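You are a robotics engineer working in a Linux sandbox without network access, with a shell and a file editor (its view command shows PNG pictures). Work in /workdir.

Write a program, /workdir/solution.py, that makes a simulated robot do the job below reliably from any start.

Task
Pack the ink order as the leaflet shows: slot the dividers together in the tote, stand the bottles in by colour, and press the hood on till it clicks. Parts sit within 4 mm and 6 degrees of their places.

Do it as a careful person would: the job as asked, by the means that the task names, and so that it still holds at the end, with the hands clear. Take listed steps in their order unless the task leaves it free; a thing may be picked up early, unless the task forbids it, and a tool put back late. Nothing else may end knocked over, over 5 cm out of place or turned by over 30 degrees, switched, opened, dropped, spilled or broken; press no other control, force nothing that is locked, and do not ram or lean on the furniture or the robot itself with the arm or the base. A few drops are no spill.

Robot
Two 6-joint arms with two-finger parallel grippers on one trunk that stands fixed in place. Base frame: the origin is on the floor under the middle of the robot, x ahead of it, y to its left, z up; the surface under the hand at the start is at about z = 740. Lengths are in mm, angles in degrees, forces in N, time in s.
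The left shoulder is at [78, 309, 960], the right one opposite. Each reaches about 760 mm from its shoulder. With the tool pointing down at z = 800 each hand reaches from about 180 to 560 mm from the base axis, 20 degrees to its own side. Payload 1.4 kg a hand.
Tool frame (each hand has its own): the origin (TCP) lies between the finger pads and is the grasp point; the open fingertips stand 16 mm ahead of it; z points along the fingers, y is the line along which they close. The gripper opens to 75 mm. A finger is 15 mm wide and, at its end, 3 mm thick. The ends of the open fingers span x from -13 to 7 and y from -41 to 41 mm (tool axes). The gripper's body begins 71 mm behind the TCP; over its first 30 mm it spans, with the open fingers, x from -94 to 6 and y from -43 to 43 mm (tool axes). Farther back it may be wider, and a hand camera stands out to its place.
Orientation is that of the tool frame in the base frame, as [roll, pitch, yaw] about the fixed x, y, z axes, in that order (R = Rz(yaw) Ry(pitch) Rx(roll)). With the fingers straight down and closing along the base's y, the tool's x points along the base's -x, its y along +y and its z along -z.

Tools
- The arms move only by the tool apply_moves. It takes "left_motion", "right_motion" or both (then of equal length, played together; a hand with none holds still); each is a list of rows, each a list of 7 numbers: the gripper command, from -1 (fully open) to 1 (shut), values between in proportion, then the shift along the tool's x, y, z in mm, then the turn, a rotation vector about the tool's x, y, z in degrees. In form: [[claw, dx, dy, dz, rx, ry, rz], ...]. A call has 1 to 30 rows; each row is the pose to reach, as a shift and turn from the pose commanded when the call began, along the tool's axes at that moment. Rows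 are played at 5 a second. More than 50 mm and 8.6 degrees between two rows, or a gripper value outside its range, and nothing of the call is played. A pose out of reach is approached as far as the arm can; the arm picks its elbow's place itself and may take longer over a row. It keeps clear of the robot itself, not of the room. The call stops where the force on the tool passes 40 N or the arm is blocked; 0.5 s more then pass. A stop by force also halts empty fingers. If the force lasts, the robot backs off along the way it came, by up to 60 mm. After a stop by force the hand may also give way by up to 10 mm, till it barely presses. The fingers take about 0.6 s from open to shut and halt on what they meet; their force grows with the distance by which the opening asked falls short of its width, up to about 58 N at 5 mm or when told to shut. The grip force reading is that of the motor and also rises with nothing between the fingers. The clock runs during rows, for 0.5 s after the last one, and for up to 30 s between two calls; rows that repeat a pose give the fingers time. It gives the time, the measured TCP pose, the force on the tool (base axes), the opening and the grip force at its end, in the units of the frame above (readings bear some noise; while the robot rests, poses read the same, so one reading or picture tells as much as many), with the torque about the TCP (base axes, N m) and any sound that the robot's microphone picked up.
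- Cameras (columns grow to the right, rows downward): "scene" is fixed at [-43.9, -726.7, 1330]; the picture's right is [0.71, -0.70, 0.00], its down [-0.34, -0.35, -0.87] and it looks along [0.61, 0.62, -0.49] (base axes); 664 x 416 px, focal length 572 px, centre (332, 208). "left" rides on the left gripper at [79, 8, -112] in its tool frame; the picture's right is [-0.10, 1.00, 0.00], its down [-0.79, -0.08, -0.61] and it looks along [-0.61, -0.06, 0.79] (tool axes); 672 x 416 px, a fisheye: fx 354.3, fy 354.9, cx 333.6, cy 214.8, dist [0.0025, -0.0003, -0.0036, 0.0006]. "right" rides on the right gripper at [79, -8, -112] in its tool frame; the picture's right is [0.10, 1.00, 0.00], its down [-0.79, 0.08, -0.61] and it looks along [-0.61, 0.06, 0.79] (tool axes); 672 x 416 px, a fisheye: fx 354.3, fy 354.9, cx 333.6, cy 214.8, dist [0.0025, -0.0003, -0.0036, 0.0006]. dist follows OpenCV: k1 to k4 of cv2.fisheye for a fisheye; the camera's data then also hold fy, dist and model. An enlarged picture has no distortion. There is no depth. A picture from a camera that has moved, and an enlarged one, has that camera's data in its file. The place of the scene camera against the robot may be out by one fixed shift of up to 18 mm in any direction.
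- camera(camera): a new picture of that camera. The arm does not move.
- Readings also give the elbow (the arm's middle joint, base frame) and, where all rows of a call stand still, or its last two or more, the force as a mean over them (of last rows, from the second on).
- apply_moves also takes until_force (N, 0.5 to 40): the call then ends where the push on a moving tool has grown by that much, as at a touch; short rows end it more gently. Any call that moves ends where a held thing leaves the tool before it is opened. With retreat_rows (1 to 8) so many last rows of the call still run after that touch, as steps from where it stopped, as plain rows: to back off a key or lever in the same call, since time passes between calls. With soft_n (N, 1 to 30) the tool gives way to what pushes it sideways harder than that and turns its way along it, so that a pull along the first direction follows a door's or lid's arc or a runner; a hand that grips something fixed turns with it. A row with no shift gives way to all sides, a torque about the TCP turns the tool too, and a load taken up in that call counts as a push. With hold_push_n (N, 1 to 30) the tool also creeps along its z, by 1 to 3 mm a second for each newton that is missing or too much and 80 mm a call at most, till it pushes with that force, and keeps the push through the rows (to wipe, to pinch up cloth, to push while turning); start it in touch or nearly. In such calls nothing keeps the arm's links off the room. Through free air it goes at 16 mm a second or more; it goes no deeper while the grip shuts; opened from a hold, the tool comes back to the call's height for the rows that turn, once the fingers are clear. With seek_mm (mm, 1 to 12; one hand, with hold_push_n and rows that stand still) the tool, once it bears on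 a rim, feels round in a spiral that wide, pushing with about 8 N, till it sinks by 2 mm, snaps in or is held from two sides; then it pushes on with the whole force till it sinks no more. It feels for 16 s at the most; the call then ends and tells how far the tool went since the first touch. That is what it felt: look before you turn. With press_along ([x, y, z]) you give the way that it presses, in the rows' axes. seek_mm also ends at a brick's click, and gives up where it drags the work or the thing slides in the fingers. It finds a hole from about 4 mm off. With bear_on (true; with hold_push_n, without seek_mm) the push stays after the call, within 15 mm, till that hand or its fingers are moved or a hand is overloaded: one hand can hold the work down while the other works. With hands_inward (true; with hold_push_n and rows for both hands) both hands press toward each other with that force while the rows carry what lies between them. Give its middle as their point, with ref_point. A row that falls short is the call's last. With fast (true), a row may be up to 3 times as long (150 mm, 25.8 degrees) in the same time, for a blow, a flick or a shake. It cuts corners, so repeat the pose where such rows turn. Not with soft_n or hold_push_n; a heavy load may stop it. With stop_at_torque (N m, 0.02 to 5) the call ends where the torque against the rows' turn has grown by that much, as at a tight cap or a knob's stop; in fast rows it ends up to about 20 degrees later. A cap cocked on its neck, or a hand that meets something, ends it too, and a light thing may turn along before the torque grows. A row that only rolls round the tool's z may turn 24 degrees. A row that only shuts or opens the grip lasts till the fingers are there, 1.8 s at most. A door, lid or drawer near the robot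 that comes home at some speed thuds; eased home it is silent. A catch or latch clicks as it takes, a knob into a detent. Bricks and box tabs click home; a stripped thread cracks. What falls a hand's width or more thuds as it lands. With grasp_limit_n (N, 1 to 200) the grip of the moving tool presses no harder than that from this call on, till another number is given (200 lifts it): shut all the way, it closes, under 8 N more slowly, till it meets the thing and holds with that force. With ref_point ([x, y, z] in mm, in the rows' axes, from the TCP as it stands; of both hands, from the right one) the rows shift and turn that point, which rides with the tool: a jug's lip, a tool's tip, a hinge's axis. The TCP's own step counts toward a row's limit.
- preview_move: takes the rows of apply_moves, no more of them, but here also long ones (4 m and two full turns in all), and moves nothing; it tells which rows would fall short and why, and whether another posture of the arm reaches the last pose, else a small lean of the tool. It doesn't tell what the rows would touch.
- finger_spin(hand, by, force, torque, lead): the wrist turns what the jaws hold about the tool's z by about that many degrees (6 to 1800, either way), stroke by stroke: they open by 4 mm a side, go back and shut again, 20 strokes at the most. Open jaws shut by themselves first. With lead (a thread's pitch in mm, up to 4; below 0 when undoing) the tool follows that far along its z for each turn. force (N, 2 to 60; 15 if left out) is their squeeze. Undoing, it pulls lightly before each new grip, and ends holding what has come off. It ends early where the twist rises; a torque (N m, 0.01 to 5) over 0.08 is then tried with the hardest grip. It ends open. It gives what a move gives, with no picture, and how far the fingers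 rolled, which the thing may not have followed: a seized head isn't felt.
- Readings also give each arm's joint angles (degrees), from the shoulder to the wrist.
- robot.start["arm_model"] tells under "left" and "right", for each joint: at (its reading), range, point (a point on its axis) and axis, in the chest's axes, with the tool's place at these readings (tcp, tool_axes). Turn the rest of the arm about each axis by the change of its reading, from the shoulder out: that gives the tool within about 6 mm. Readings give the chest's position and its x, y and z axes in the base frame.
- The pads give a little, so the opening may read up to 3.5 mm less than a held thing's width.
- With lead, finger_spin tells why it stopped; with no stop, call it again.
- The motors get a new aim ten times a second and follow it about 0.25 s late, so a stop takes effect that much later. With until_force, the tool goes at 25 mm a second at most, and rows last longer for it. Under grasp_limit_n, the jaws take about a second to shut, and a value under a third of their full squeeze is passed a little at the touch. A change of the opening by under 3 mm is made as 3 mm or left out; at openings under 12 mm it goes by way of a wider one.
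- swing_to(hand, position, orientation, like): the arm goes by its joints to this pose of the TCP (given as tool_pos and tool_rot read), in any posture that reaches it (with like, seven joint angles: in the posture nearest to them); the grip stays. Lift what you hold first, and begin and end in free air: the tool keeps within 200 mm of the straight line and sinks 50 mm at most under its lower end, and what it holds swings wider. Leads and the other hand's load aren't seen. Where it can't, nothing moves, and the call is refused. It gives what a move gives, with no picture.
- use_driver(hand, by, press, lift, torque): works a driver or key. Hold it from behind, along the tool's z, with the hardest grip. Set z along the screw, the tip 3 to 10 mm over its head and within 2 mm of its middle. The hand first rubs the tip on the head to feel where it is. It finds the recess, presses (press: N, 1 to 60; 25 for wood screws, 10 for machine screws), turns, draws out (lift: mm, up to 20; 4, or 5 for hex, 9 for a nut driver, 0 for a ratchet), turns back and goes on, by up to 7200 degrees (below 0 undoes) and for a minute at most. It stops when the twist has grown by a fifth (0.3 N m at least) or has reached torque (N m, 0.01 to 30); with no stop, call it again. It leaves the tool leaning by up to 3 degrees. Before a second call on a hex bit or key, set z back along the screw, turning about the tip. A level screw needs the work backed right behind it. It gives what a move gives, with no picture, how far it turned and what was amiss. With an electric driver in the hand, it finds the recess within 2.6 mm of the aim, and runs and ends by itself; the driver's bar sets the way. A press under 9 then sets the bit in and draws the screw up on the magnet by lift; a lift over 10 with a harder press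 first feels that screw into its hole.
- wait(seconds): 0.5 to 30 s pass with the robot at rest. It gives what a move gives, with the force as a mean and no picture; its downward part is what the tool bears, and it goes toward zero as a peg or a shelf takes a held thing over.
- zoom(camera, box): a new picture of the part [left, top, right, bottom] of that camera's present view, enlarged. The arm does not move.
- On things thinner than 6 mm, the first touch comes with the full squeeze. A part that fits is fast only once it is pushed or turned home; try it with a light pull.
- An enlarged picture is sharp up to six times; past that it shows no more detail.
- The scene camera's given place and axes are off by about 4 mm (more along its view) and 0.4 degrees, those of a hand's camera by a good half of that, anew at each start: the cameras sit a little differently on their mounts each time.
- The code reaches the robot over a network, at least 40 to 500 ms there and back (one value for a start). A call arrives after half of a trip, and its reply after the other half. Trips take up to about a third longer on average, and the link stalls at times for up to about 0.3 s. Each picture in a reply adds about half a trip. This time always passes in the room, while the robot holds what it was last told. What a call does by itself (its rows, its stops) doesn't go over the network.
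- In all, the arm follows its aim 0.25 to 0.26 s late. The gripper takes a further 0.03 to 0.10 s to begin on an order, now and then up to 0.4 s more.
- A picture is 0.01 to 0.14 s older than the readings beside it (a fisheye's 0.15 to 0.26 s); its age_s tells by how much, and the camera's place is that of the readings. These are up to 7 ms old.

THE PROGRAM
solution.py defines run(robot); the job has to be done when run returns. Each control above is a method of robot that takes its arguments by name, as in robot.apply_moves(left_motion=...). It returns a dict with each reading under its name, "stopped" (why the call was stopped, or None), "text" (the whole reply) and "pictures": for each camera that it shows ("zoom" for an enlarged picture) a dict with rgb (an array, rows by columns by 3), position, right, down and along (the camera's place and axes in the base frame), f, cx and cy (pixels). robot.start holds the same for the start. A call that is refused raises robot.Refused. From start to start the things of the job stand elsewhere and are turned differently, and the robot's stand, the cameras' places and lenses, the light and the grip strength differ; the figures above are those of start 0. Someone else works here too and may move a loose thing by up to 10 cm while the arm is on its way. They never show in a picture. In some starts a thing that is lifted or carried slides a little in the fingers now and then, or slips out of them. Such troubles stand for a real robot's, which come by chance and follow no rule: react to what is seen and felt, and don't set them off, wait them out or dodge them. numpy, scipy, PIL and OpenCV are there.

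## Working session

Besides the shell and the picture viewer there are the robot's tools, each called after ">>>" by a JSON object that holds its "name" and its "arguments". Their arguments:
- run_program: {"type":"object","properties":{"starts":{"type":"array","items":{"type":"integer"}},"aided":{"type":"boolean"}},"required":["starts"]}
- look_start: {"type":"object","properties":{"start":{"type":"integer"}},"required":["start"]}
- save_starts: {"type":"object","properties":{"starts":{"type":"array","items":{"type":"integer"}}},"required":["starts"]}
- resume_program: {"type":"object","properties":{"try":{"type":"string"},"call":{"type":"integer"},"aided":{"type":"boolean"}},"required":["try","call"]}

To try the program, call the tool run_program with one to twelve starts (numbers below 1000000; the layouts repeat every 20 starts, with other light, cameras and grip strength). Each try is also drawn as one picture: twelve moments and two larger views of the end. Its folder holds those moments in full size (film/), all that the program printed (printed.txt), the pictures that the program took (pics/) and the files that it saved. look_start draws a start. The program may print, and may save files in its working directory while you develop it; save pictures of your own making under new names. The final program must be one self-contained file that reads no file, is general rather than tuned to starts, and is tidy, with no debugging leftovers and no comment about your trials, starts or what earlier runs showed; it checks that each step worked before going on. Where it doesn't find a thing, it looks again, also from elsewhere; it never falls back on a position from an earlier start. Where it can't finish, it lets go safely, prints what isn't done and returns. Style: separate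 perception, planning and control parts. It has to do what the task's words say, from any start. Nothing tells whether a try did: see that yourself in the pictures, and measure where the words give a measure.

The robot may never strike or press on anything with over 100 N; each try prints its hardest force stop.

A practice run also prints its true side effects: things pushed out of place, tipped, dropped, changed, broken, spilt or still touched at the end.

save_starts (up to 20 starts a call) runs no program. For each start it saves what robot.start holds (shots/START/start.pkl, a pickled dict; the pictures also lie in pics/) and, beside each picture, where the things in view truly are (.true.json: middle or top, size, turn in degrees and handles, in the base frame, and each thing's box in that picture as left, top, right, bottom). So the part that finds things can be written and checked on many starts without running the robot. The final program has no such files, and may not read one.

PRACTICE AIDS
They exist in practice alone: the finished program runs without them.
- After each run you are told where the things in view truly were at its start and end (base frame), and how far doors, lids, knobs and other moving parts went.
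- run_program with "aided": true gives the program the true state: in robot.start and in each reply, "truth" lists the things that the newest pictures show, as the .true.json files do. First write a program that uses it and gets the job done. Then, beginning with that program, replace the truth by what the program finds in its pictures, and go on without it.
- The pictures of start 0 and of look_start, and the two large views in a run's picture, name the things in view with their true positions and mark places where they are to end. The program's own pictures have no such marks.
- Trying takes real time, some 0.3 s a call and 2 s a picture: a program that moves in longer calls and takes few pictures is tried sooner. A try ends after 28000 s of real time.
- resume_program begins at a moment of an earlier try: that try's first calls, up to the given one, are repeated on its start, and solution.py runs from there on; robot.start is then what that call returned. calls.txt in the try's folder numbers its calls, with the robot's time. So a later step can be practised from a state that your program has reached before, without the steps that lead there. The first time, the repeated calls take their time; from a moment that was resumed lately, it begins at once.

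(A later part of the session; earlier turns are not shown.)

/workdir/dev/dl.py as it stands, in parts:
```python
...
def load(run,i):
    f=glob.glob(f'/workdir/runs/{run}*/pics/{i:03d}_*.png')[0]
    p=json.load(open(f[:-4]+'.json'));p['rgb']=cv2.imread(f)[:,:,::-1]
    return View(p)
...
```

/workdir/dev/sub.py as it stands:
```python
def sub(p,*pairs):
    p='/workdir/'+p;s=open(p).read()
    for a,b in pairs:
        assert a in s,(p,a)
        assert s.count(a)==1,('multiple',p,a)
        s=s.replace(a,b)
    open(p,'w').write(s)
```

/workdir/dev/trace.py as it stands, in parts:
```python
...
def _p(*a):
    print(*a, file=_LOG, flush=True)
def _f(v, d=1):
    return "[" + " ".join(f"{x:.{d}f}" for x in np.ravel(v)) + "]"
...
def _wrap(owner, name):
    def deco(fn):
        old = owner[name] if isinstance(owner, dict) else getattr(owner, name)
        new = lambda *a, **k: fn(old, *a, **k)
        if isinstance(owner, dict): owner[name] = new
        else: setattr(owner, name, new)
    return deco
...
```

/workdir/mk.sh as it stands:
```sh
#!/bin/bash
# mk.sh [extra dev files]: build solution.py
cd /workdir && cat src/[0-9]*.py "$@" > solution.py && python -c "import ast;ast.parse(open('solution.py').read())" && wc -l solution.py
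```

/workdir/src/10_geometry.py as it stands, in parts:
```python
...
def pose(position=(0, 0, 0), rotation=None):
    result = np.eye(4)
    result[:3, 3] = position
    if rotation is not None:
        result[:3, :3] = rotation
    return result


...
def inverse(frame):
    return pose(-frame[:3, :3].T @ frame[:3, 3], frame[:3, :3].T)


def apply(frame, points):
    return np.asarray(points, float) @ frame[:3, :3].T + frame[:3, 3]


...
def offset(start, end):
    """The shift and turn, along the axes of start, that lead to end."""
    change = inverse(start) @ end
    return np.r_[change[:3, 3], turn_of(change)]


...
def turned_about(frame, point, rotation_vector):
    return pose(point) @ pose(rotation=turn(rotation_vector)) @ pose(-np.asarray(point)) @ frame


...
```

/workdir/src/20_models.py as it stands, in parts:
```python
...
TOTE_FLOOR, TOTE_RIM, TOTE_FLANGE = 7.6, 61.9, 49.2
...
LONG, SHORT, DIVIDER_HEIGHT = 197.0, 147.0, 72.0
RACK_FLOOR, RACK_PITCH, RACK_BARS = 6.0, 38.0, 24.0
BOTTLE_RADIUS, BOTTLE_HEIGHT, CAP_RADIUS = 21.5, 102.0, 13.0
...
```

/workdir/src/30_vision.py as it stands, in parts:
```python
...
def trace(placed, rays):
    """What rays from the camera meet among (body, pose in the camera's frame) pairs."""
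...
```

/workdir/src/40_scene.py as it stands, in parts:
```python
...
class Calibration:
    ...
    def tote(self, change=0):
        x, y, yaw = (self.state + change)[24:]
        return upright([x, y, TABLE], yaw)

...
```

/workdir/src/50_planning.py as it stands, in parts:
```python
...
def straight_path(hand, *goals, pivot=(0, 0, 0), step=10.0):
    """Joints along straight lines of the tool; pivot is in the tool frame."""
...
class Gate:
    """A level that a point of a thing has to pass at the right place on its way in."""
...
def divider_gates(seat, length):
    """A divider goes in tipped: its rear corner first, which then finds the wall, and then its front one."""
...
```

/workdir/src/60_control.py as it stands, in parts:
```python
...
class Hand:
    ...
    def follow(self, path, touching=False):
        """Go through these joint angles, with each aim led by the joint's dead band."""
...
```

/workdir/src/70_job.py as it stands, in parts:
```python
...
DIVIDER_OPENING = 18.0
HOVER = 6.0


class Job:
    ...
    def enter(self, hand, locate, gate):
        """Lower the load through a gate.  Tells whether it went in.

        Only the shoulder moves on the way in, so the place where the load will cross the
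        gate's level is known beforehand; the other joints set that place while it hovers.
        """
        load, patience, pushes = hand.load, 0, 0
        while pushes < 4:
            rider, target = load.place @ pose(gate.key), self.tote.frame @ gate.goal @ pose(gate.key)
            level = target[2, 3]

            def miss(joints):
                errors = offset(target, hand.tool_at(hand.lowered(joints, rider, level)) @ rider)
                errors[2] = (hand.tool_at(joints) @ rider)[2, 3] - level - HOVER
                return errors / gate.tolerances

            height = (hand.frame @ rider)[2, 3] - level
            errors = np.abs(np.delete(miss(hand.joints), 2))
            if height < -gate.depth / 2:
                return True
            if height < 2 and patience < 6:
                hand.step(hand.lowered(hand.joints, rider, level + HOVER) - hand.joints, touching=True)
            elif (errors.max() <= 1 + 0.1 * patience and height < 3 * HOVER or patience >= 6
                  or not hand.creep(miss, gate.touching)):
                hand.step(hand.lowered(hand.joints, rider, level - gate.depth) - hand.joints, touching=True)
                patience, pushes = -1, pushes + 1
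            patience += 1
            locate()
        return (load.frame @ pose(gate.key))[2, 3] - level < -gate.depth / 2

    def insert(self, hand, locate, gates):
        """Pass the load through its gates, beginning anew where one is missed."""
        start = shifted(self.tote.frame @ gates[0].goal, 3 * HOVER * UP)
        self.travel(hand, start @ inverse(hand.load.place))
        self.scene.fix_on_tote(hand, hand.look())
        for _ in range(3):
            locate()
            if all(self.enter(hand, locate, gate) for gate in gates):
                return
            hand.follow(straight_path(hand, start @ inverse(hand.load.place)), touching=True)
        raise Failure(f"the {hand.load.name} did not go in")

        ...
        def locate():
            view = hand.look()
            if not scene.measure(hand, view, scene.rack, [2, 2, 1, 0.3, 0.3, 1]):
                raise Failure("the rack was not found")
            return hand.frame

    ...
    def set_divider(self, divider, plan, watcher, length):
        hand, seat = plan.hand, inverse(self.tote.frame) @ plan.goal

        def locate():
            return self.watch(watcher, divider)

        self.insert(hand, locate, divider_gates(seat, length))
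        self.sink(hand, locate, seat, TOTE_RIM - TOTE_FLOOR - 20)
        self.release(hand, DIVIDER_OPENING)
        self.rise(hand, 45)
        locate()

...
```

```bash
cd /workdir; cat src/50_planning.py; cat dev/trace.py
```

```text
# =============================================================================
# Planning: grasps, clearances and paths.
# =============================================================================

AMPLE = 30.0            # a clearance beyond which more makes no difference
FINGER_CREDIT = 9.0     # the fingers may come this much closer to things than the rest of the hand


def obstacles(scene, hand, *apart):
    """What a hand must keep clear of, as (body, pose) pairs."""
    placed = [(thing.hull, thing.frame) for thing in scene.things if thing not in apart]
    placed += [(hand_body(other.opening, 10), other.frame)
               for other in scene.hands.values() if other is not hand]
    return placed + [(LEAFLET_HULL, scene.tote.frame)]


def clearance(frames, points, placed):
    """For each pose, the least distance of the points that ride on it from the table and the bodies."""
    frames = np.asarray(frames)
    cloud = (points @ frames[:, :3, :3].transpose(0, 2, 1) + frames[:, None, :3, 3]).reshape(-1, 3)
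    least = np.minimum(cloud[:, 2] - TABLE, AMPLE)
    for body, frame in placed:
        local = apply(inverse(frame), cloud)
        near = np.all((local > body.corners.min(0) - AMPLE) & (local < body.corners.max(0) + AMPLE), 1)
        if near.any():
            least[near] = np.minimum(least[near], body.clearance(local[near]))
    return least.reshape(len(frames), -1).min(1)


def hand_clearance(tools, opening, placed):
    fingers, rest = hand_probes(opening)
    return np.minimum(clearance(tools, fingers, placed) + FINGER_CREDIT, clearance(tools, rest, placed))


def within_reach(hand, tool, pivot, most=40):
    """The joints for a pose, tipped toward the robot about a pivot if it is out of reach, and that tip."""
    outward = unit((tool[:3, 3] - hand.linkage.points[0]) * [1, 1, 0])
    tips = np.arange(0, most + 0.1, 0.5)
    joints, room = hand.joints_for([turned_about(tool, pivot, tip * np.cross(outward, UP)) for tip in tips])
    first = np.flatnonzero(room >= 1)
    return (joints[first[0]], tips[first[0]]) if len(first) else (None, np.inf)


def straight_path(hand, *goals, pivot=(0, 0, 0), step=10.0):
    """Joints along straight lines of the tool; pivot is in the tool frame."""
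    tools = []
    for start, goal in zip((hand.frame, *goals), goals):
        change = offset(start, goal)
        count = int(max(np.linalg.norm(change[:3]), 3 * np.linalg.norm(change[3:])) / step) + 1
        tools += [nudge(start, change * share) for share in np.arange(1, count + 1) / count]
    path = [within_reach(hand, tool, apply(tool, pivot))[0] for tool in tools]
    if any(joints is None for joints in path):
        raise Failure(f"the {hand.side} hand cannot reach there")


def free_path(scene, hand, goal_joints):
    """Joints from here to the goal, over an arch as high as it takes to clear the things."""
    start, load = hand.joints, hand.load
    placed = obstacles(scene, hand, load)
    change = offset(hand.frame, hand.tool_at(goal_joints))
    count = int(max(np.linalg.norm(change[:3]) / 18, np.linalg.norm(change[3:]) / 3.5,
                    np.abs(goal_joints - start).max() / 4)) + 3
    share = np.linspace(0, 1, count + 1)
    progress = (1 - np.cos(np.pi * share)) / 2
    best = (-np.inf, None)
    for arch in (0, 2, 4, 7, 10, 14):
        path = start + np.outer(progress, goal_joints - start)
        path[:, 1] -= arch * np.minimum(1, 1.3 * np.sin(np.pi * share))
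        tools = np.array([hand.tool_at(joints) for joints in path])
        gaps = hand_clearance(tools, hand.opening, placed)
        if load is not None:
            gaps = np.minimum(gaps, clearance(tools @ load.place, surface_points(load.hull), placed))
        wanted = np.minimum(22, np.minimum(gaps[0] - 2 + 90 * progress, gaps[-1] - 2 + 90 * (1 - progress)))
        shortfall = np.min(gaps - wanted)
        if shortfall >= 0:
            return path[1:]
        if shortfall > best[0]:
            best = (shortfall, path[1:])
    if best[0] < -16:
        raise Failure(f"the {hand.side} hand has no free way")
    return best[1]


def surface_points(body):
    return np.vstack([body.corners, Body.outline(body, None, 15.0)[0]])


@dataclass
class Transfer:
    """One hand's way of taking a thing from where it is to a goal."""
    hand: object
    source: np.ndarray      # the thing's pose, among those that look the same
    grip: np.ndarray        # the tool's pose in the thing's frame
    goal: np.ndarray
    cost: float


def end_costs(hand, frames, grip, opening, rise, placed):
    """What it costs to hold a thing at each of its poses, and to rise from there."""
    tools = np.asarray(frames) @ grip
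    joints, room = hand.joints_for(tools)
    room = np.minimum(room, hand.joints_for(pose([0, 0, rise]) @ tools)[1] + 6)
    costs = np.full(len(tools), np.inf)
    able = room >= 1
    if able.any():
        gaps = hand_clearance(tools[able], opening, placed)
        costs[able] = (np.where(gaps < 5, np.inf, 0.35 * np.maximum(24 - gaps, 0) ** 2)
                       + 0.3 * np.maximum(11 - room[able], 0) ** 2 + 0.04 * np.abs(joints[able, 5]))
    return costs


def plan_transfer(scene, hand, thing, sources, goals, grips, opening, rises):
    """The cheapest transfer among (grip, cost) pairs, or None."""
    placed = obstacles(scene, hand, thing)
    best = None
    for grip, cost in sorted(grips, key=lambda pair: pair[1]):
        if best is not None and cost >= best.cost:
            break
        ends = []
        for frames, rise in zip((sources, goals), rises):
            costs = end_costs(hand, frames, grip, opening, rise, placed)
            ends.append(frames[costs.argmin()])
            cost += costs.min()
            if cost == np.inf:
                break
        if cost < (np.inf if best is None else best.cost):
            best = Transfer(hand, ends[0], grip, ends[1], cost)
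    return best


def divider_grips(length):
    """Grips on the top edge, between the slots, by leaning along the divider."""
    spots = {LONG: ((-25, 0), (-12, 3), (0, 8), (12, 3), (25, 0), (-70, 9)), SHORT: ((-3, 0), (-50, 9))}[length]
    return [(pose([x, 0, DIVIDER_HEIGHT - 10], tool_rotation(0, lean)), cost + 0.5 * abs(lean - 20))
            for x, cost in spots for lean in np.arange(5, 76, 2.5)]


def bottle_grips():
    return [(pose([0, 0, BOTTLE_HEIGHT - 9], tool_rotation(0, lean)), 0.5 * abs(lean - 20))
            for lean in range(10, 66, 5)]


def hood_grips():
    return [(pose([x, 0, HOOD_SIZE[2] + 17], tool_rotation(0, lean)), 0.4 * abs(x) + 0.5 * lean)
            for x in (0, -18) for lean in np.arange(15, 76, 2.5)]


def alike(frame, yaws):
    return np.array([nudge(frame, [0, 0, 0, 0, 0, yaw]) for yaw in yaws])


@dataclass
class Gate:
    """A level that a point of a thing has to pass at the right place on its way in."""
    key: np.ndarray         # that point, in the thing's frame
    goal: np.ndarray        # the thing's pose as it passes, in the tote's frame
    tolerances: list        # of its shift and turn about the point; the third is for the hovering height
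    depth: float = 7.0      # how far it is lowered beyond
    touching: bool = False  # whether the thing is already led by an earlier gate


def divider_gates(seat, length):
    """A divider goes in tipped: its rear corner first, which then finds the wall, and then its front one."""
    rear, front = np.array([-length / 2, 0, 0]), np.array([length / 2, 0, 0])
    tip = 4.0 if length == LONG else 5.0

    def passing(key, ahead, level):
        return seat @ turned_about(pose([ahead, 0, level - TOTE_FLOOR]), key + [ahead, 0, level - TOTE_FLOOR],
                                   [0, -tip, 0])

    if length == LONG:
        return [Gate(rear, passing(rear, 2.5, TOTE_RIM), [2, 1.5, 3, 2.5, 1.3, 0.9]),
                Gate(front, passing(front, -1.5, TOTE_RIM), [1.8, 2, 3, 3, 1.3, 1.5], touching=True)]
    middle = np.zeros(3)
    return [Gate(middle, passing(middle, 4, TOTE_FLOOR + DIVIDER_HEIGHT), [3, 1.5, 3, 2.5, 1.5, 2]),
            Gate(rear, passing(rear, 2.5, TOTE_RIM), [2, 5, 3, 4, 1.3, 4], touching=True),
            Gate(front, passing(front, -1.5, TOTE_RIM), [1.8, 5, 3, 4, 1.3, 4], touching=True)]


# ---------------- development layer ----------------
import time as _time, traceback as _tb, pickle as _pk
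np.set_printoptions(precision=1, suppress=True, linewidth=200)
_S = dict(view=None, n=0, pic=0, t=0, truth=None, calls=0)
_LOG = open("log.txt", "w")
def _p(*a):
    print(*a, file=_LOG, flush=True)
def _f(v, d=1):
    return "[" + " ".join(f"{x:.{d}f}" for x in np.ravel(v)) + "]"
def _pz(T):
    return _f(np.r_[T[:3, 3], turn_of(T)])
def _overlay(view, placed, tag):
    im = view.rgb[:, :, ::-1]
    if _S.get("oview") is not view:
        _S["oview"], _S["oim"] = view, np.clip(255 * (im / np.percentile(im, 98)) ** 0.8, 0, 255).astype(np.uint8).copy()
        cv2.putText(_S["oim"], str(_S["pic"]), (3, 18), 0, .6, (0, 255, 255), 1, cv2.LINE_AA)
    im = _S["oim"]
    e = EdgeSet(view, placed, 0, 1.5, 4.0); sup = e.support(placed[0][1])
    for p, q in zip(e.pixels, sup):
        cv2.circle(im, tuple(int(round(x)) for x in p * 8), 9, (0, 255, 0) if q > .25 else (0, 0, 255), -1, cv2.LINE_AA, 3)
    cv2.imwrite(f"o{_S['pic']:03d}.jpg", im, [cv2.IMWRITE_JPEG_QUALITY, 88])
def _wrap(owner, name):
    def deco(fn):
        old = owner[name] if isinstance(owner, dict) else getattr(owner, name)
        new = lambda *a, **k: fn(old, *a, **k)
        if isinstance(owner, dict): owner[name] = new
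        else: setattr(owner, name, new)
    return deco
_EV = []
_NAMES = {id(NESTED_TOTE): "tote", id(HOOD): "hood", **{id(b): "div" for b in DIVIDERS.values()}, **{id(b): "bottle" for b in BOTTLES.values()}}
@_wrap(globals(), "find_body")
def _(old, view, body, expected, spread, others=(), *a, **k):
    t = _time.process_time(); fit = old(view, body, expected, spread, others, *a, **k)
    _p(f"      fit {_NAMES.get(id(body), 'body')} s{fit.support:.2f} n{fit.points} d{_f(offset(expected, fit.frame))} {_time.process_time() - t:.1f}s")
    _overlay(view, [(body, fit.frame), *others], "")
    return fit
@_wrap(Hand, "look")
def _(old, self, *a, **k):
    view = old(self, *a, **k); _S["pic"] += 1; _S["calls"] += 1
    _EV.append(("look", self.side, _S["t"], self.joints))
    _p(f"    look {self.side} pic{_S['pic']} f{view.focal[0]:.0f}")
    return view
@_wrap(Hand, "_take")
def _(old, self, reply):
    old(self, reply); _S["t"] = reply.get("t", 0); _S["calls"] += 1
@_wrap(Hand, "_play")
def _(old, self, aims, **k):
    before = self.joints; stopped = old(self, aims, **k)
    _EV.append(("play", self.side, _S["t"], before, np.array(aims), self.joints, self.reply[self.side + "_joint angles"], self.force, stopped, self.load and self.load.name))
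    snd = [l for l in self.reply["text"].split("\n") if "sound" in l.lower() or "heard" in l.lower() or "reach" in l.lower()]
    _p(f"    play {self.side} c{_S['calls']} t{_S['t']:.0f} n{len(aims)} dq{_f(self.joints - before, 2)} lag{_f(aims[-1] - self.joints, 2)} b{self.joints[2] - self.linkage.zero[2]:.0f} z{self.frame[2, 3] - TABLE:.1f} F{_f(self.force, 0)} w{self.opening:.1f}", stopped or "", *snd)
    return stopped
@_wrap(Hand, "step")
def _(old, self, change, *a, **k):
    before = self.joints; r = old(self, change, *a, **k)
    _EV.append(("step", self.side, change, self.joints - before, a, k, self.joints[2] - self.linkage.zero[2], self.load and self.load.name))
    _p(f"   step want{_f(change, 2)} got{_f(self.joints - before, 2)}")
    return r
@_wrap(Job, "enter")
def _(old, self, hand, locate, gate):
    def show():
        t = self.tote.frame @ gate.goal @ pose(gate.key); rider = hand.load.place @ pose(gate.key)
        e = offset(t, hand.tool_at(hand.lowered(hand.joints, rider, t[2, 3])) @ rider); e[2] = (hand.frame @ rider)[2, 3] - t[2, 3]
        _p(f"  gate{_f(gate.key, 0)} land{_f(e)}")
    def loc():
        r = locate(); show(); return r
    show(); r = old(self, hand, loc, gate); _p("  enter", r)
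    return r
@_wrap(Job, "seated")
def _(old, self, frame, seat):
    r = old(self, frame, seat); _p("  seated", r, _f(offset(self.tote.frame @ seat, frame))); return r
@_wrap(Job, "steer")
def _(old, self, hand, locate, goal, *a, **k):
    last = []
    def loc():
        last[:] = [locate()]; return last[0]
    r = old(self, hand, loc, goal, *a, **k)
    _p(f"  steer {r} left{_f(offset(last[0], goal()))}")
    return r
@_wrap(globals(), "plan_transfer")
def _(old, scene, hand, thing, *a, **k):
    t = _time.process_time(); r = old(scene, hand, thing, *a, **k)
    _p(f" plan {thing.name} {hand.side}", r and f"g{r.grip[0, 3]:.0f} lean{angle_between(r.grip[:3, 2], -UP):.0f} cost{r.cost:.0f}", f"{_time.process_time() - t:.1f}s")
    return r
def _step(name):
    @_wrap(Job, name)
    def _(old, self, *a, **k):
        _p(f"== {name}", *[getattr(x, "name", x) for x in a if isinstance(x, (int, str, Thing))], f"call {_S['calls']} t {_S['t']:.0f}")
        r = old(self, *a, **k)
        for x in a:
            if isinstance(x, Thing): _p(f"== {name} done: {x.name} in tote frame", _pz(inverse(self.tote.frame) @ x.frame), "base", _f(x.frame[:3, 3]))
        return r
for _n in ("survey", "take_divider", "set_divider"):
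    _step(_n)
_run = run
def run(robot):
    try:
        _run(robot)
    except Exception:
        _p(_tb.format_exc()); print(_tb.format_exc()[-600:])
    _pk.dump(_EV, open("ev.pkl", "wb"))
    print("calls", _S["calls"], "t", _S["t"], "cpu", round(_time.process_time()))
```

```bash
cd /workdir; grep -E "==|gate|enter|seated|step|plan" runs/014_start1/log.txt | cut -c1-150 | sed -n 1,200p
```

```text
== survey call 2 t 0
 plan long divider left g-70 lean38 cost47 0.3s
== take_divider long divider call 12 t 23
   step want[-0.00 3.21 -0.00 -1.77 -0.40 0.18] got[-0.07 3.36 0.15 -2.21 -0.37 0.17]
   step want[-0.00 4.44 4.60 -9.94 -0.00 -0.00] got[-0.06 4.67 4.59 -9.84 0.08 0.04]
== take_divider done: long divider in tote frame [-22.7 281.0 39.7 -0.1 -0.0 6.9] base [512.7 272.3 779.7]
== set_divider long divider call 21 t 38
  gate[-98 0 0] land[-5.3 -0.3 20.2 -2.1 1.3 0.5]
   step want[-0.00 1.70 -0.00 -0.43 -1.32 -0.33] got[-0.03 1.65 0.70 -1.10 -0.95 -0.28]
  gate[-98 0 0] land[-1.8 0.9 2.7 -1.5 0.3 0.0]
   step want[0.00 1.07 0.00 0.00 0.00 0.00] got[-0.07 0.94 0.18 -0.29 -0.05 -0.00]
  gate[-98 0 0] land[-1.5 2.1 -6.4 -1.2 0.3 0.0]
  enter True
  gate[98 0 0] land[1.1 -1.1 5.6 -2.4 0.7 0.1]
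   step want[0.00 1.25 0.00 0.00 0.00 0.00] got[-0.03 1.32 -0.13 -0.34 0.04 0.03]
  gate[98 0 0] land[1.9 0.7 -5.7 -2.3 0.6 -0.1]
  enter True
  seated True [0.7 -0.3 0.2 -0.0 -0.0 0.0]
== set_divider done: long divider in tote frame [24.8 -0.6 7.7 0.1 -0.1 -89.9] base [564.3 -7.3 747.7]
 plan long divider left g-25 lean23 cost4 0.0s
== take_divider long divider call 36 t 59
   step want[-1.35 2.67 -0.00 -1.32 -0.00 -0.00] got[-1.44 2.72 0.07 -1.29 -0.13 -0.07]
   step want[-0.00 2.46 5.31 -8.93 -0.00 -0.00] got[0.06 2.55 5.11 -8.62 -0.02 0.11]
   step want[-0.00 0.37 -0.00 -0.76 -0.00 -0.17] got[0.03 0.40 -0.02 -1.16 -0.01 -0.23]
== take_divider done: long divider in tote frame [-26.4 327.5 38.8 -0.2 0.0 7.6] base [505.8 319.6 778.8]
== set_divider long divider call 48 t 78
  gate[-98 0 0] land[-3.1 -4.6 23.3 -1.6 1.8 -0.4]
   step want[-0.59 1.99 -0.00 -1.04 -1.38 -0.00] got[-0.92 2.41 -0.21 -1.18 -1.46 0.09]
  gate[-98 0 0] land[-0.1 0.1 3.6 -1.2 0.1 -0.2]
   step want[0.00 1.27 0.00 0.00 0.00 0.00] got[0.15 1.06 0.36 -0.43 0.15 -0.04]
  gate[-98 0 0] land[-0.1 1.4 -6.6 -0.9 0.1 -0.3]
  enter True
  gate[98 0 0] land[1.7 -2.9 5.6 -2.1 0.7 -0.2]
   step want[-0.30 -0.00 -0.00 -0.30 -0.00 -0.33] got[-0.33 -0.02 -0.13 -0.09 -0.10 -0.18]
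  gate[98 0 0] land[1.2 -1.2 6.5 -2.0 0.6 -0.1]
   step want[0.00 1.35 0.00 0.00 0.00 0.00] got[0.03 1.33 -0.11 -0.19 -0.11 0.02]
  gate[98 0 0] land[1.7 0.0 -4.7 -1.9 0.4 -0.2]
  enter True
  seated True [-0.3 0.5 0.5 0.2 -0.2 0.1]
== set_divider done: long divider in tote frame [-24.0 0.7 7.6 0.1 -0.1 -89.9] base [515.5 -7.0 747.6]
 plan short divider left g-3 lean23 cost22 0.1s
== take_divider short divider call 66 t 105
   step want[-0.00 2.96 -0.00 -1.50 -0.18 0.25] got[0.08 2.63 0.14 -1.91 -0.53 0.25]
   step want[-0.00 2.12 5.11 -7.27 0.14 -0.00] got[0.05 2.18 5.03 -6.98 0.10 0.03]
== take_divider done: short divider in tote frame [-8.2 174.0 38.7 -0.3 0.4 7.4] base [527.6 166.5 778.7]
== set_divider short divider call 76 t 121
  gate[0 0 0] land[-4.2 -2.6 17.2 1.4 1.7 -0.7]
   step want[-0.00 1.35 -0.00 -0.55 1.29 0.50] got[-0.08 0.83 -0.00 -0.69 1.09 0.34]
  gate[0 0 0] land[0.4 -0.4 11.5 1.9 0.8 0.0]
   step want[0.00 2.01 0.00 0.00 0.00 0.00] got[-0.05 1.85 0.25 -0.11 -0.04 -0.09]
  gate[0 0 0] land[0.1 -0.8 -6.3 2.0 0.8 0.0]
  enter True
  gate[-74 0 0] land[-1.7 1.4 6.8 2.8 2.1 -0.1]
   step want[0.91 -0.00 -0.00 -0.57 1.82 -0.00] got[1.10 -0.07 0.03 -0.59 1.98 0.11]
  gate[-74 0 0] land[0.1 -1.2 6.2 4.2 0.8 -0.2]
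   step want[0.00 1.64 0.00 0.00 0.00 0.00] got[0.03 1.52 0.36 -0.34 0.01 0.05]
  gate[-74 0 0] land[0.4 -1.8 -6.7 3.9 0.6 -0.3]
  enter True
  gate[74 0 0] land[1.5 -0.9 2.8 4.5 1.5 -0.4]
   step want[0.92 -0.00 -0.00 -0.00 1.95 2.83] got[1.04 0.01 -0.27 0.25 1.97 2.91]
  gate[74 0 0] land[-0.0 -2.3 5.2 5.1 0.6 1.9]
   step want[-0.00 -0.00 -0.00 -0.00 0.17 0.48] got[0.03 0.06 -0.07 0.19 0.43 0.53]
  gate[74 0 0] land[0.4 -0.6 5.4 5.2 0.4 2.2]
   step want[-0.00 -0.00 -0.00 -0.00 -0.13 0.19] got[-0.07 0.01 -0.01 -0.10 -0.34 0.08]
  gate[74 0 0] land[0.1 -1.6 5.2 5.0 0.4 2.3]
   step want[0.00 1.21 0.00 0.00 0.00 0.00] got[-0.00 0.84 0.11 -0.32 0.21 -0.00]
  gate[74 0 0] land[1.7 -1.5 -2.0 5.0 0.1 2.3]
   step want[0.00 -0.80 0.00 0.00 0.00 0.00] got[-0.12 -0.25 0.11 -0.10 0.02 -0.08]
  gate[74 0 0] land[1.7 -1.5 -2.0 4.9 0.1 2.3]
   step want[0.00 -0.79 0.00 0.00 0.00 0.00] got[0.05 -0.11 -0.30 0.22 0.08 0.08]
  gate[74 0 0] land[1.3 -1.6 1.1 5.0 0.2 2.5]
   step want[0.00 -0.49 0.00 0.00 0.00 0.00] got[-0.01 -0.17 0.30 -0.28 -0.04 -0.05]
  gate[74 0 0] land[1.3 -1.6 1.3 5.1 0.2 2.5]
   step want[0.00 -0.47 0.00 0.00 0.00 0.00] got[0.00 0.00 0.00 0.00 0.00 0.00]
  gate[74 0 0] land[1.2 -1.7 1.5 5.1 0.2 2.5]
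   step want[0.00 -0.44 0.00 0.00 0.00 0.00] got[0.04 0.04 -0.15 0.12 0.02 0.04]
  gate[74 0 0] land[1.4 -1.6 1.6 4.9 0.2 2.4]
   step want[0.00 -0.44 0.00 0.00 0.00 0.00] got[0.01 -0.03 -0.01 0.04 0.00 0.01]
  gate[74 0 0] land[1.4 -1.5 1.7 5.0 0.2 2.4]
   step want[0.00 0.86 0.00 0.00 0.00 0.00] got[-0.05 0.36 0.53 -0.56 -0.05 -0.04]
  gate[74 0 0] land[1.9 -1.8 -2.9 4.9 -0.1 2.4]
   step want[0.00 -0.88 0.00 0.00 0.00 0.00] got[-0.11 -0.10 -0.16 0.14 0.00 0.05]
  gate[74 0 0] land[1.8 -1.7 -2.4 4.9 -0.0 2.4]
   step want[0.00 -0.83 0.00 0.00 0.00 0.00] got[-0.01 -0.34 -0.03 0.16 0.06 0.02]
  gate[74 0 0] land[1.4 -1.4 0.7 4.9 0.2 2.4]
   step want[0.00 -0.52 0.00 0.00 0.00 0.00] got[-0.03 -0.06 0.09 -0.10 -0.10 -0.05]
  gate[74 0 0] land[1.4 -1.5 1.1 5.0 0.2 2.4]
   step want[0.00 -0.49 0.00 0.00 0.00 0.00] got[0.04 -0.04 -0.04 0.00 0.07 0.02]
  gate[74 0 0] land[1.5 -1.4 1.5 4.9 0.2 2.4]
   step want[0.00 -0.44 0.00 0.00 0.00 0.00] got[0.00 -0.00 -0.02 0.02 0.00 0.00]
  gate[74 0 0] land[1.5 -1.4 1.6 4.8 0.2 2.4]
   step want[0.00 -0.43 0.00 0.00 0.00 0.00] got[0.00 -0.00 -0.02 0.02 0.00 0.00]
  gate[74 0 0] land[1.4 -1.4 1.7 4.9 0.2 2.4]
   step want[0.00 0.86 0.00 0.00 0.00 0.00] got[0.10 0.29 0.28 -0.22 -0.03 0.00]
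  gate[74 0 0] land[1.3 -1.5 -0.7 5.0 0.2 2.5]
   step want[0.00 -0.67 0.00 0.00 0.00 0.00] got[0.05 -0.15 -0.40 0.54 -0.02 -0.05]
  gate[74 0 0] land[0.9 -1.0 0.7 5.0 0.4 2.4]
   step want[0.00 -0.53 0.00 0.00 0.00 0.00] got[0.02 0.06 -0.35 0.29 0.01 0.02]
  gate[74 0 0] land[0.8 -0.8 1.3 5.0 0.4 2.3]
   step want[0.00 -0.46 0.00 0.00 0.00 0.00] got[0.00 -0.00 -0.04 0.04 0.00 0.00]
  gate[74 0 0] land[0.8 -0.8 1.5 5.0 0.4 2.3]
   step want[0.00 -0.44 0.00 0.00 0.00 0.00] got[0.02 -0.07 0.11 -0.12 0.06 -0.00]
  gate[74 0 0] land[0.7 -1.0 1.8 5.0 0.5 2.4]
   step want[0.00 -0.41 0.00 0.00 0.00 0.00] got[-0.03 0.06 -0.19 0.15 0.03 0.07]
  gate[74 0 0] land[0.7 -1.2 2.2 5.1 0.5 2.4]
   step want[0.00 0.91 0.00 0.00 0.00 0.00] got[0.13 0.23 0.58 -0.55 0.04 0.02]
  gate[74 0 0] land[1.0 -1.2 -0.0 5.0 0.3 2.4]
  enter False
  gate[0 0 0] land[-7.3 0.1 10.2 1.6 1.9 0.0]
   step want[-0.00 0.67 -0.00 -1.38 0.97 -0.00] got[0.11 0.80 -0.10 -0.84 0.99 0.14]
  gate[0 0 0] land[-2.5 0.3 6.3 1.9 0.8 0.2]
   step want[0.00 1.46 0.00 0.00 0.00 0.00] got[0.03 1.41 0.36 -0.05 -0.09 -0.09]
  gate[0 0 0] land[-3.4 0.8 -8.6 2.0 1.0 0.3]
  enter True
  gate[-74 0 0] land[-5.3 2.6 5.0 2.9 2.3 0.2]
   step want[0.57 -0.00 -0.00 -1.37 1.04 -0.49] got[0.67 0.01 -0.05 -1.26 0.81 -0.52]
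  gate[-74 0 0] land[0.4 1.2 3.1 3.8 0.3 -0.8]
   step want[0.00 1.26 0.00 0.00 0.00 0.00] got[0.03 0.95 0.23 -0.11 0.03 0.11]
  gate[-74 0 0] land[-0.2 0.0 -4.0 2.9 0.7 -0.6]
  enter True
  gate[74 0 0] land[1.0 0.1 5.9 3.5 1.6 -0.7]
   step want[0.46 -0.00 -0.00 -0.00 0.83 2.32] got[0.52 0.21 -0.08 0.06 1.48 2.11]
  gate[74 0 0] land[1.2 2.2 5.2 3.9 0.9 1.3]
   step want[0.00 1.20 0.00 0.00 0.00 0.00] got[0.01 1.34 -0.42 0.10 0.08 0.01]
  gate[74 0 0] land[2.2 1.6 -4.9 3.8 0.8 1.2]
  enter True
  seated True [1.1 -1.0 0.2 0.1 -0.5 -0.4]
== set_divider done: short divider in tote frame [0.8 48.8 7.4 -0.2 -0.1 -0.3] base [538.0 42.9 747.4]
 plan short divider left g-50 lean33 cost37 0.1s
== take_divider short divider call 154 t 191
   step want[0.44 3.02 -0.00 -2.26 0.56 0.20] got[0.94 3.08 0.04 -2.80 0.63 0.35]
   step want[-0.00 5.51 -0.00 -2.75 0.44 0.55] got[-0.03 5.60 -0.01 -2.74 0.55 0.70]
   step want[-0.00 -0.00 -0.00 -0.34 -0.00 -0.00] got[-0.07 -0.04 -0.04 -0.21 -0.06 -0.04]
== take_divider done: short divider in tote frame [-8.1 206.1 40.7 0.2 0.0 7.1] base [525.5 200.1 780.7]
== set_divider short divider call 165 t 205
  gate[0 0 0] land[-3.0 4.7 15.4 2.4 1.0 0.1]
   step want[-0.00 1.20 -0.00 -1.15 -0.29 0.42] got[-0.00 1.24 -0.14 -0.80 -0.30 0.48]
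  gate[0 0 0] land[-0.6 0.5 5.9 1.3 0.7 0.4]
   step want[0.00 1.36 0.00 0.00 0.00 0.00] got[-0.00 1.29 0.11 -0.06 -0.01 -0.12]
  gate[0 0 0] land[-1.4 -0.1 -6.2 1.5 0.6 0.1]
  enter True
  gate[-74 0 0] land[-2.5 2.2 6.5 2.5 1.7 0.1]
   step want[0.40 -0.00 -0.00 -0.64 1.12 0.82] got[0.47 -0.02 -0.11 -0.35 1.12 0.82]
  gate[-74 0 0] land[-0.8 -0.3 7.6 2.7 0.8 0.7]
   step want[0.00 1.70 0.00 0.00 0.00 0.00] got[-0.01 1.46 0.12 -0.14 -0.08 -0.09]
  gate[-74 0 0] land[-0.7 -0.3 -5.3 2.5 0.8 0.8]
  enter True
  gate[74 0 0] land[0.8 3.7 4.3 3.2 1.6 0.7]
   step want[0.59 -0.00 -0.00 -0.55 0.45 1.56] got[0.41 -0.04 -0.05 -0.24 0.60 1.25]
  gate[74 0 0] land[1.0 2.8 6.1 2.8 1.1 1.7]
   step want[0.00 1.27 0.00 0.00 0.00 0.00] got[-0.03 0.94 -0.10 -0.14 0.01 0.01]
  gate[74 0 0] land[1.9 2.3 -2.0 2.7 1.0 1.7]
   step want[0.00 -0.78 0.00 0.00 0.00 0.00] got[-0.02 -0.20 0.12 0.07 -0.01 -0.02]
  gate[74 0 0] land[1.5 2.9 -2.6 2.8 1.1 1.8]
   step want[0.00 -0.84 0.00 0.00 0.00 0.00] got[-0.01 -0.64 -0.15 0.18 0.10 0.07]
  gate[74 0 0] land[1.4 2.8 4.8 2.8 1.2 1.8]
   step want[0.00 1.14 0.00 0.00 0.00 0.00] got[-0.10 0.57 0.21 -0.17 -0.10 -0.07]
  gate[74 0 0] land[1.2 3.0 -0.4 2.8 1.2 1.7]
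   step want[0.00 -0.62 0.00 0.00 0.00 0.00] got[-0.07 -0.25 -0.17 0.17 0.02 0.00]
  gate[74 0 0] land[1.1 3.3 1.0 2.8 1.2 1.7]
   step want[0.00 -0.48 0.00 0.00 0.00 0.00] got[-0.02 -0.53 0.03 0.05 -0.05 -0.03]
  gate[74 0 0] land[1.2 3.4 6.4 2.8 1.1 1.7]
   step want[0.00 1.29 0.00 0.00 0.00 0.00] got[0.03 0.73 0.02 -0.01 0.04 0.07]
  gate[74 0 0] land[1.2 3.8 0.4 2.8 1.2 1.7]
   step want[0.00 -0.54 0.00 0.00 0.00 0.00] got[0.00 -0.21 -0.16 0.17 0.09 0.00]
  gate[74 0 0] land[1.1 3.7 1.9 3.0 1.3 1.8]
   step want[0.00 -0.40 0.00 0.00 0.00 0.00] got[-0.03 -0.07 0.06 -0.07 -0.09 -0.06]
  gate[74 0 0] land[1.0 3.6 2.3 3.1 1.3 1.8]
   step want[0.00 0.90 0.00 0.00 0.00 0.00] got[0.03 0.79 -0.24 0.17 0.04 0.07]
  gate[74 0 0] land[1.4 3.5 -2.7 2.9 1.2 1.8]
  enter False
  gate[0 0 0] land[-5.3 2.1 13.0 1.7 1.5 -0.2]
   step want[-0.00 1.08 -0.00 -1.30 0.53 0.30] got[0.04 0.94 0.11 -1.31 0.56 0.32]
  gate[0 0 0] land[0.3 0.5 7.8 1.4 0.3 0.1]
   step want[0.00 1.56 0.00 0.00 0.00 0.00] got[0.05 1.59 -0.22 0.17 -0.10 0.00]
  gate[0 0 0] land[0.1 -0.2 -6.1 1.1 0.5 0.2]
  enter True
  gate[-74 0 0] land[-1.0 1.9 6.5 2.1 1.6 0.1]
   step want[0.55 -0.00 -0.00 -0.00 1.74 1.73] got[0.80 -0.08 -0.23 0.13 1.53 1.60]
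  gate[-74 0 0] land[-0.1 -0.5 8.4 2.4 0.7 1.5]
   step want[0.00 1.79 0.00 0.00 0.00 0.00] got[-0.02 1.67 0.12 -0.24 -0.13 -0.12]
  gate[-74 0 0] land[-0.1 -1.3 -5.5 2.2 0.7 1.5]
  enter True
  gate[74 0 0] land[1.4 4.5 4.2 2.9 1.5 1.4]
   step want[0.68 -0.00 -0.00 -0.49 0.51 0.99] got[0.49 -0.05 -0.08 -0.20 0.61 0.84]
  gate[74 0 0] land[0.7 2.3 6.2 2.9 1.1 1.9]
   step want[0.00 1.28 0.00 0.00 0.00 0.00] got[-0.07 0.78 0.42 -0.47 0.03 -0.09]
  gate[74 0 0] land[1.4 2.7 -2.8 2.7 0.9 1.8]
   step want[0.00 -0.86 0.00 0.00 0.00 0.00] got[-0.17 -0.73 -0.01 0.03 -0.01 -0.02]
  gate[74 0 0] land[1.3 3.1 2.8 2.7 0.9 1.9]
   step want[0.00 0.94 0.00 0.00 0.00 0.00] got[-0.01 0.67 0.08 -0.06 -0.01 0.10]
  gate[74 0 0] land[2.4 3.6 -4.0 2.3 0.8 1.8]
  enter True
  seated True [0.5 -0.6 0.5 0.3 -0.3 -0.0]
== set_divider done: short divider in tote frame [0.3 -0.8 8.1 0.1 -0.2 0.1] base [538.6 -6.4 748.1]
 plan short divider left g-50 lean33 cost35 0.1s
== take_divider short divider call 221 t 258
   step want[-0.99 3.36 -0.00 -1.55 -0.00 -0.27] got[-1.08 3.65 0.21 -1.62 0.06 -0.47]
   step want[-0.00 3.64 3.89 -8.53 -0.22 -0.00] got[0.12 3.83 3.62 -8.13 -0.14 0.15]
== take_divider done: short divider in tote frame [-12.4 248.8 39.3 0.8 0.3 7.5] base [520.4 242.9 779.3]
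```

```bash
cd /workdir; cat dev/sub.py; python - <<'E'
import sys; sys.path.insert(0,'dev')
from sub import sub
s=open('src/50_planning.py').read()
i=s.index('def divider_gates')
s=s[:i]+'''def tipped(seat, along, ahead, level, tip):
    """A divider over its seat with its front raised, a point along its lower edge at a level."""
    shift = np.array([ahead, 0, level - TOTE_FLOOR])
    return seat @ turned_about(pose(shift), shift + [along, 0, 0], [0, -tip, 0])


def long_divider_gates(seat):
    """It goes into the guides tipped: the rear corner first, which finds the wall, and then the front one."""
    end = LONG / 2
    return [Gate([-end, 0, 0], tipped(seat, -end, 2.5, TOTE_RIM, 4), [2, 1.5, 3, 2.0, 1.3, 0.9]),
            Gate([end, 0, 0], tipped(seat, end, -1.5, TOTE_RIM, 4), [1.8, 2, 3, 2.5, 1.3, 1.5], touching=True)]


def short_divider_gates(seat):
    """It goes into the slots tipped and a little ahead, is drawn back against the wall, and then goes down."""
    end = SHORT / 2
    way = [tipped(seat, end, ahead, TOTE_RIM + level, tip)
           for ahead, level, tip in ((4, 4, 5), (-4, 2, 4.5), (-3, -14, 2))]
    return [Gate([0, 0, 0], tipped(seat, 0, 4.5, DIVIDER_TOP, 5.5), [2.5, 1.5, 3, 1.5, 2, 1.5]),
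            Gate([end, 0, 0], tipped(seat, end, 0, TOTE_RIM, 0), way=way)]
'''
open('src/50_planning.py','w').write(s)
sub('src/50_planning.py',('''    key: np.ndarray         # that point, in the thing's frame
    goal: np.ndarray        # the thing's pose as it passes, in the tote's frame
    tolerances: list        # of its shift and turn about the point; the third is for the hovering height
    depth: float = 7.0      # how far it is lowered beyond
    touching: bool = False  # whether the thing is already led by an earlier gate
''','''    key: list               # that point, in the thing's frame
    goal: np.ndarray        # the thing's pose as it passes, in the tote's frame
    tolerances: list = ()   # of its shift and turn about the point; the third is for the hovering height
    way: list = ()          # or else the poses by which it feels its way through
    touching: bool = False  # whether the thing is already led by an earlier gate
'''))
sub('src/20_models.py',('RACK_FLOOR, RACK_PITCH','DIVIDER_TOP = TOTE_FLOOR + DIVIDER_HEIGHT\nRACK_FLOOR, RACK_PITCH'))
sub('src/70_job.py',('''            if height < -gate.depth / 2:
                return True
''','''            if height < -THROUGH:
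                return True
'''),('level - gate.depth) - hand.joints','level - ENTRY - 2 * pushes) - hand.joints'),
('''        return (load.frame @ pose(gate.key))[2, 3] - level < -gate.depth / 2
''','''        return self.height_over(load, gate) < -THROUGH

    def feel_through(self, hand, locate, gate):
        """Lead the load along a gate's way; the soft wrist lets it slide along what it meets."""
        tools = [self.tote.frame @ frame @ inverse(hand.load.place) for frame in gate.way]
        hand.follow(straight_path(hand, *tools, step=2.5), touching=True)
        locate()
        return self.height_over(hand.load, gate) < -THROUGH

    def height_over(self, thing, gate):
        return apply(thing.frame, gate.key)[2] - apply(self.tote.frame @ gate.goal, gate.key)[2]
'''),
('if all(self.enter(hand, locate, gate) for gate in gates):','if all((self.feel_through if gate.way else self.enter)(hand, locate, gate) for gate in gates):'),
('HOVER = 6.0\n','HOVER, ENTRY, THROUGH = 6.0, 7.0, 2.5     # heights over a gate: to aim from, to go to, to count as in\n'),
('divider_gates(seat, length))','(long_divider_gates if length == LONG else short_divider_gates)(seat))'))
sub('dev/trace.py',('@_wrap(Job, "seated")','''@_wrap(Job, "feel_through")
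def _(old, self, hand, locate, gate):
    r = old(self, hand, locate, gate); _p("  feel", r, _f(offset(self.tote.frame @ gate.goal @ pose(gate.key), hand.load.frame @ pose(gate.key)))); return r
@_wrap(Job, "seated")'''))
E
./mk.sh dev/trace.py
```

```text
def sub(p,*pairs):
    p='/workdir/'+p;s=open(p).read()
    for a,b in pairs:
        assert a in s,(p,a)
        assert s.count(a)==1,('multiple',p,a)
        s=s.replace(a,b)
    open(p,'w').write(s)
1561 solution.py
```

>>> {"name": "run_program", "arguments": {"starts": [1,2,7]}}

```text
start 1: the program ran to its end; ended at 253 s after 192 calls; force stops 0; side effects: none; picture: runs/015_start1/film.png
truly, at the start (base frame, mm): short divider middle [526.0, 156.0, 782.0], turned 7.0 degrees; short divider middle [522.0, 194.0, 782.0], turned 7.0 degrees; short divider middle [517.0, 232.0, 782.0], turned 7.0 degrees; long divider middle [512.0, 269.0, 782.0], turned 7.0 degrees; long divider middle [507.0, 307.0, 782.0], turned 7.0 degrees; red ink bottle middle [511.0, -264.0, 791.0], turned -87.0 degrees; blue ink bottle middle [328.0, -131.0, 791.0], turned -31.0 degrees; blue ink bottle middle [435.0, -421.0, 791.0], turned -42.0 degrees; red ink bottle middle [613.0, -183.0, 791.0], turned -4.0 degrees; black ink bottle middle [421.0, -195.0, 791.0], turned -31.0 degrees; black ink bottle middle [515.0, -343.0, 791.0], turned 25.0 degrees; black ink bottle middle [380.0, -303.0, 791.0], turned 77.0 degrees; black ink bottle middle [594.0, -266.0, 791.0], turned 82.0 degrees; red ink bottle middle [512.0, -438.0, 791.0], turned 112.0 degrees; blue ink bottle middle [666.0, -398.0, 791.0], turned 96.0 degrees; blue ink bottle middle [521.0, -197.0, 791.0], turned 145.0 degrees
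truly, at the end (base frame, mm): short divider middle [534.0, 41.0, 784.0], turned 0.0 degrees; short divider middle [535.0, -9.0, 784.0], turned 0.0 degrees; short divider middle [535.0, -59.0, 784.0], turned 0.0 degrees; long divider middle [560.0, -9.0, 784.0], turned -90.0 degrees; long divider middle [510.0, -9.0, 784.0], turned -90.0 degrees; red ink bottle middle [511.0, -264.0, 791.0], turned -87.0 degrees; blue ink bottle middle [328.0, -131.0, 791.0], turned -31.0 degrees; blue ink bottle middle [435.0, -421.0, 791.0], turned -42.0 degrees; red ink bottle middle [613.0, -183.0, 791.0], turned -4.0 degrees; black ink bottle middle [421.0, -195.0, 791.0], turned -31.0 degrees; black ink bottle middle [515.0, -343.0, 791.0], turned 25.0 degrees; black ink bottle middle [380.0, -303.0, 791.0], turned 77.0 degrees; black ink bottle middle [594.0, -266.0, 791.0], turned 82.0 degrees; red ink bottle middle [512.0, -438.0, 791.0], turned 112.0 degrees; blue ink bottle middle [666.0, -398.0, 791.0], turned 96.0 degrees; blue ink bottle middle [521.0, -197.0, 791.0], turned 145.0 degrees
calls 194 t 252.5 cpu 27

start 2: the program ran to its end; ended at 312 s after 184 calls; force stops 0; side effects: none; picture: runs/015_start2/film.png
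truly, at the start (base frame, mm): short divider middle [525.0, 161.0, 782.0], turned -2.0 degrees; short divider middle [526.0, 199.0, 782.0], turned -2.0 degrees; short divider middle [527.0, 237.0, 782.0], turned -2.0 degrees; long divider middle [528.0, 275.0, 782.0], turned -2.0 degrees; long divider middle [529.0, 313.0, 782.0], turned -2.0 degrees; red ink bottle middle [515.0, -264.0, 791.0], turned -90.0 degrees; blue ink bottle middle [335.0, -121.0, 791.0], turned -94.0 degrees; blue ink bottle middle [341.0, -345.0, 791.0], turned -48.0 degrees; red ink bottle middle [594.0, -191.0, 791.0], turned -17.0 degrees; black ink bottle middle [344.0, -187.0, 791.0], turned -13.0 degrees; black ink bottle middle [385.0, -263.0, 791.0], turned 24.0 degrees; black ink bottle middle [420.0, -379.0, 791.0], turned 40.0 degrees; black ink bottle middle [598.0, -260.0, 791.0], turned 83.0 degrees; red ink bottle middle [495.0, -414.0, 791.0], turned 110.0 degrees; blue ink bottle middle [691.0, -286.0, 791.0], turned 92.0 degrees; blue ink bottle middle [508.0, -200.0, 791.0], turned 111.0 degrees
truly, at the end (base frame, mm): short divider middle [535.0, 40.0, 784.0], turned 0.0 degrees; short divider middle [535.0, -10.0, 784.0], turned 0.0 degrees; short divider middle [535.0, -60.0, 784.0], turned 0.0 degrees; long divider middle [560.0, -10.0, 784.0], turned -90.0 degrees; long divider middle [510.0, -10.0, 784.0], turned -90.0 degrees; red ink bottle middle [515.0, -264.0, 791.0], turned -90.0 degrees; blue ink bottle middle [335.0, -121.0, 791.0], turned -94.0 degrees; blue ink bottle middle [341.0, -345.0, 791.0], turned -48.0 degrees; red ink bottle middle [594.0, -191.0, 791.0], turned -17.0 degrees; black ink bottle middle [344.0, -187.0, 791.0], turned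 -13.0 degrees; black ink bottle middle [385.0, -263.0, 791.0], turned 24.0 degrees; black ink bottle middle [420.0, -379.0, 791.0], turned 40.0 degrees; black ink bottle middle [598.0, -260.0, 791.0], turned 83.0 degrees; red ink bottle middle [495.0, -414.0, 791.0], turned 110.0 degrees; blue ink bottle middle [691.0, -286.0, 791.0], turned 92.0 degrees; blue ink bottle middle [508.0, -200.0, 791.0], turned 111.0 degrees
calls 186 t 311.5 cpu 28

start 7: the program ran to its end; ended at 201 s after 146 calls; force stops 0; side effects: none; picture: runs/015_start7/film.png
truly, at the start (base frame, mm): short divider middle [521.0, 166.0, 782.0], turned -11.0 degrees; short divider middle [528.0, 203.0, 782.0], turned -11.0 degrees; short divider middle [535.0, 240.0, 782.0], turned -11.0 degrees; long divider middle [543.0, 278.0, 782.0], turned -11.0 degrees; long divider middle [550.0, 315.0, 782.0], turned -11.0 degrees; red ink bottle middle [503.0, -264.0, 791.0], turned -96.0 degrees; blue ink bottle middle [394.0, -119.0, 791.0], turned -68.0 degrees; blue ink bottle middle [413.0, -426.0, 791.0], turned -66.0 degrees; red ink bottle middle [673.0, -186.0, 791.0], turned -20.0 degrees; black ink bottle middle [360.0, -194.0, 791.0], turned 18.0 degrees; black ink bottle middle [518.0, -337.0, 791.0], turned 19.0 degrees; black ink bottle middle [328.0, -321.0, 791.0], turned 43.0 degrees; black ink bottle middle [671.0, -275.0, 791.0], turned 60.0 degrees; red ink bottle middle [405.0, -326.0, 791.0], turned 115.0 degrees; blue ink bottle middle [625.0, -456.0, 791.0], turned 83.0 degrees; blue ink bottle middle [506.0, -181.0, 791.0], turned 142.0 degrees
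truly, at the end (base frame, mm): short divider middle [534.0, 41.0, 784.0], turned 0.0 degrees; short divider middle [535.0, -9.0, 784.0], turned 0.0 degrees; short divider middle [535.0, -59.0, 784.0], turned 0.0 degrees; long divider middle [559.0, -10.0, 784.0], turned -90.0 degrees; long divider middle [509.0, -10.0, 784.0], turned -90.0 degrees; red ink bottle middle [503.0, -264.0, 791.0], turned -96.0 degrees; blue ink bottle middle [394.0, -119.0, 791.0], turned -68.0 degrees; blue ink bottle middle [413.0, -426.0, 791.0], turned -66.0 degrees; red ink bottle middle [673.0, -186.0, 791.0], turned -20.0 degrees; black ink bottle middle [360.0, -194.0, 791.0], turned 18.0 degrees; black ink bottle middle [518.0, -337.0, 791.0], turned 19.0 degrees; black ink bottle middle [328.0, -321.0, 791.0], turned 43.0 degrees; black ink bottle middle [671.0, -275.0, 791.0], turned 60.0 degrees; red ink bottle middle [405.0, -326.0, 791.0], turned 115.0 degrees; blue ink bottle middle [625.0, -456.0, 791.0], turned 83.0 degrees; blue ink bottle middle [506.0, -181.0, 791.0], turned 142.0 degrees
calls 148 t 201.2 cpu 23
```

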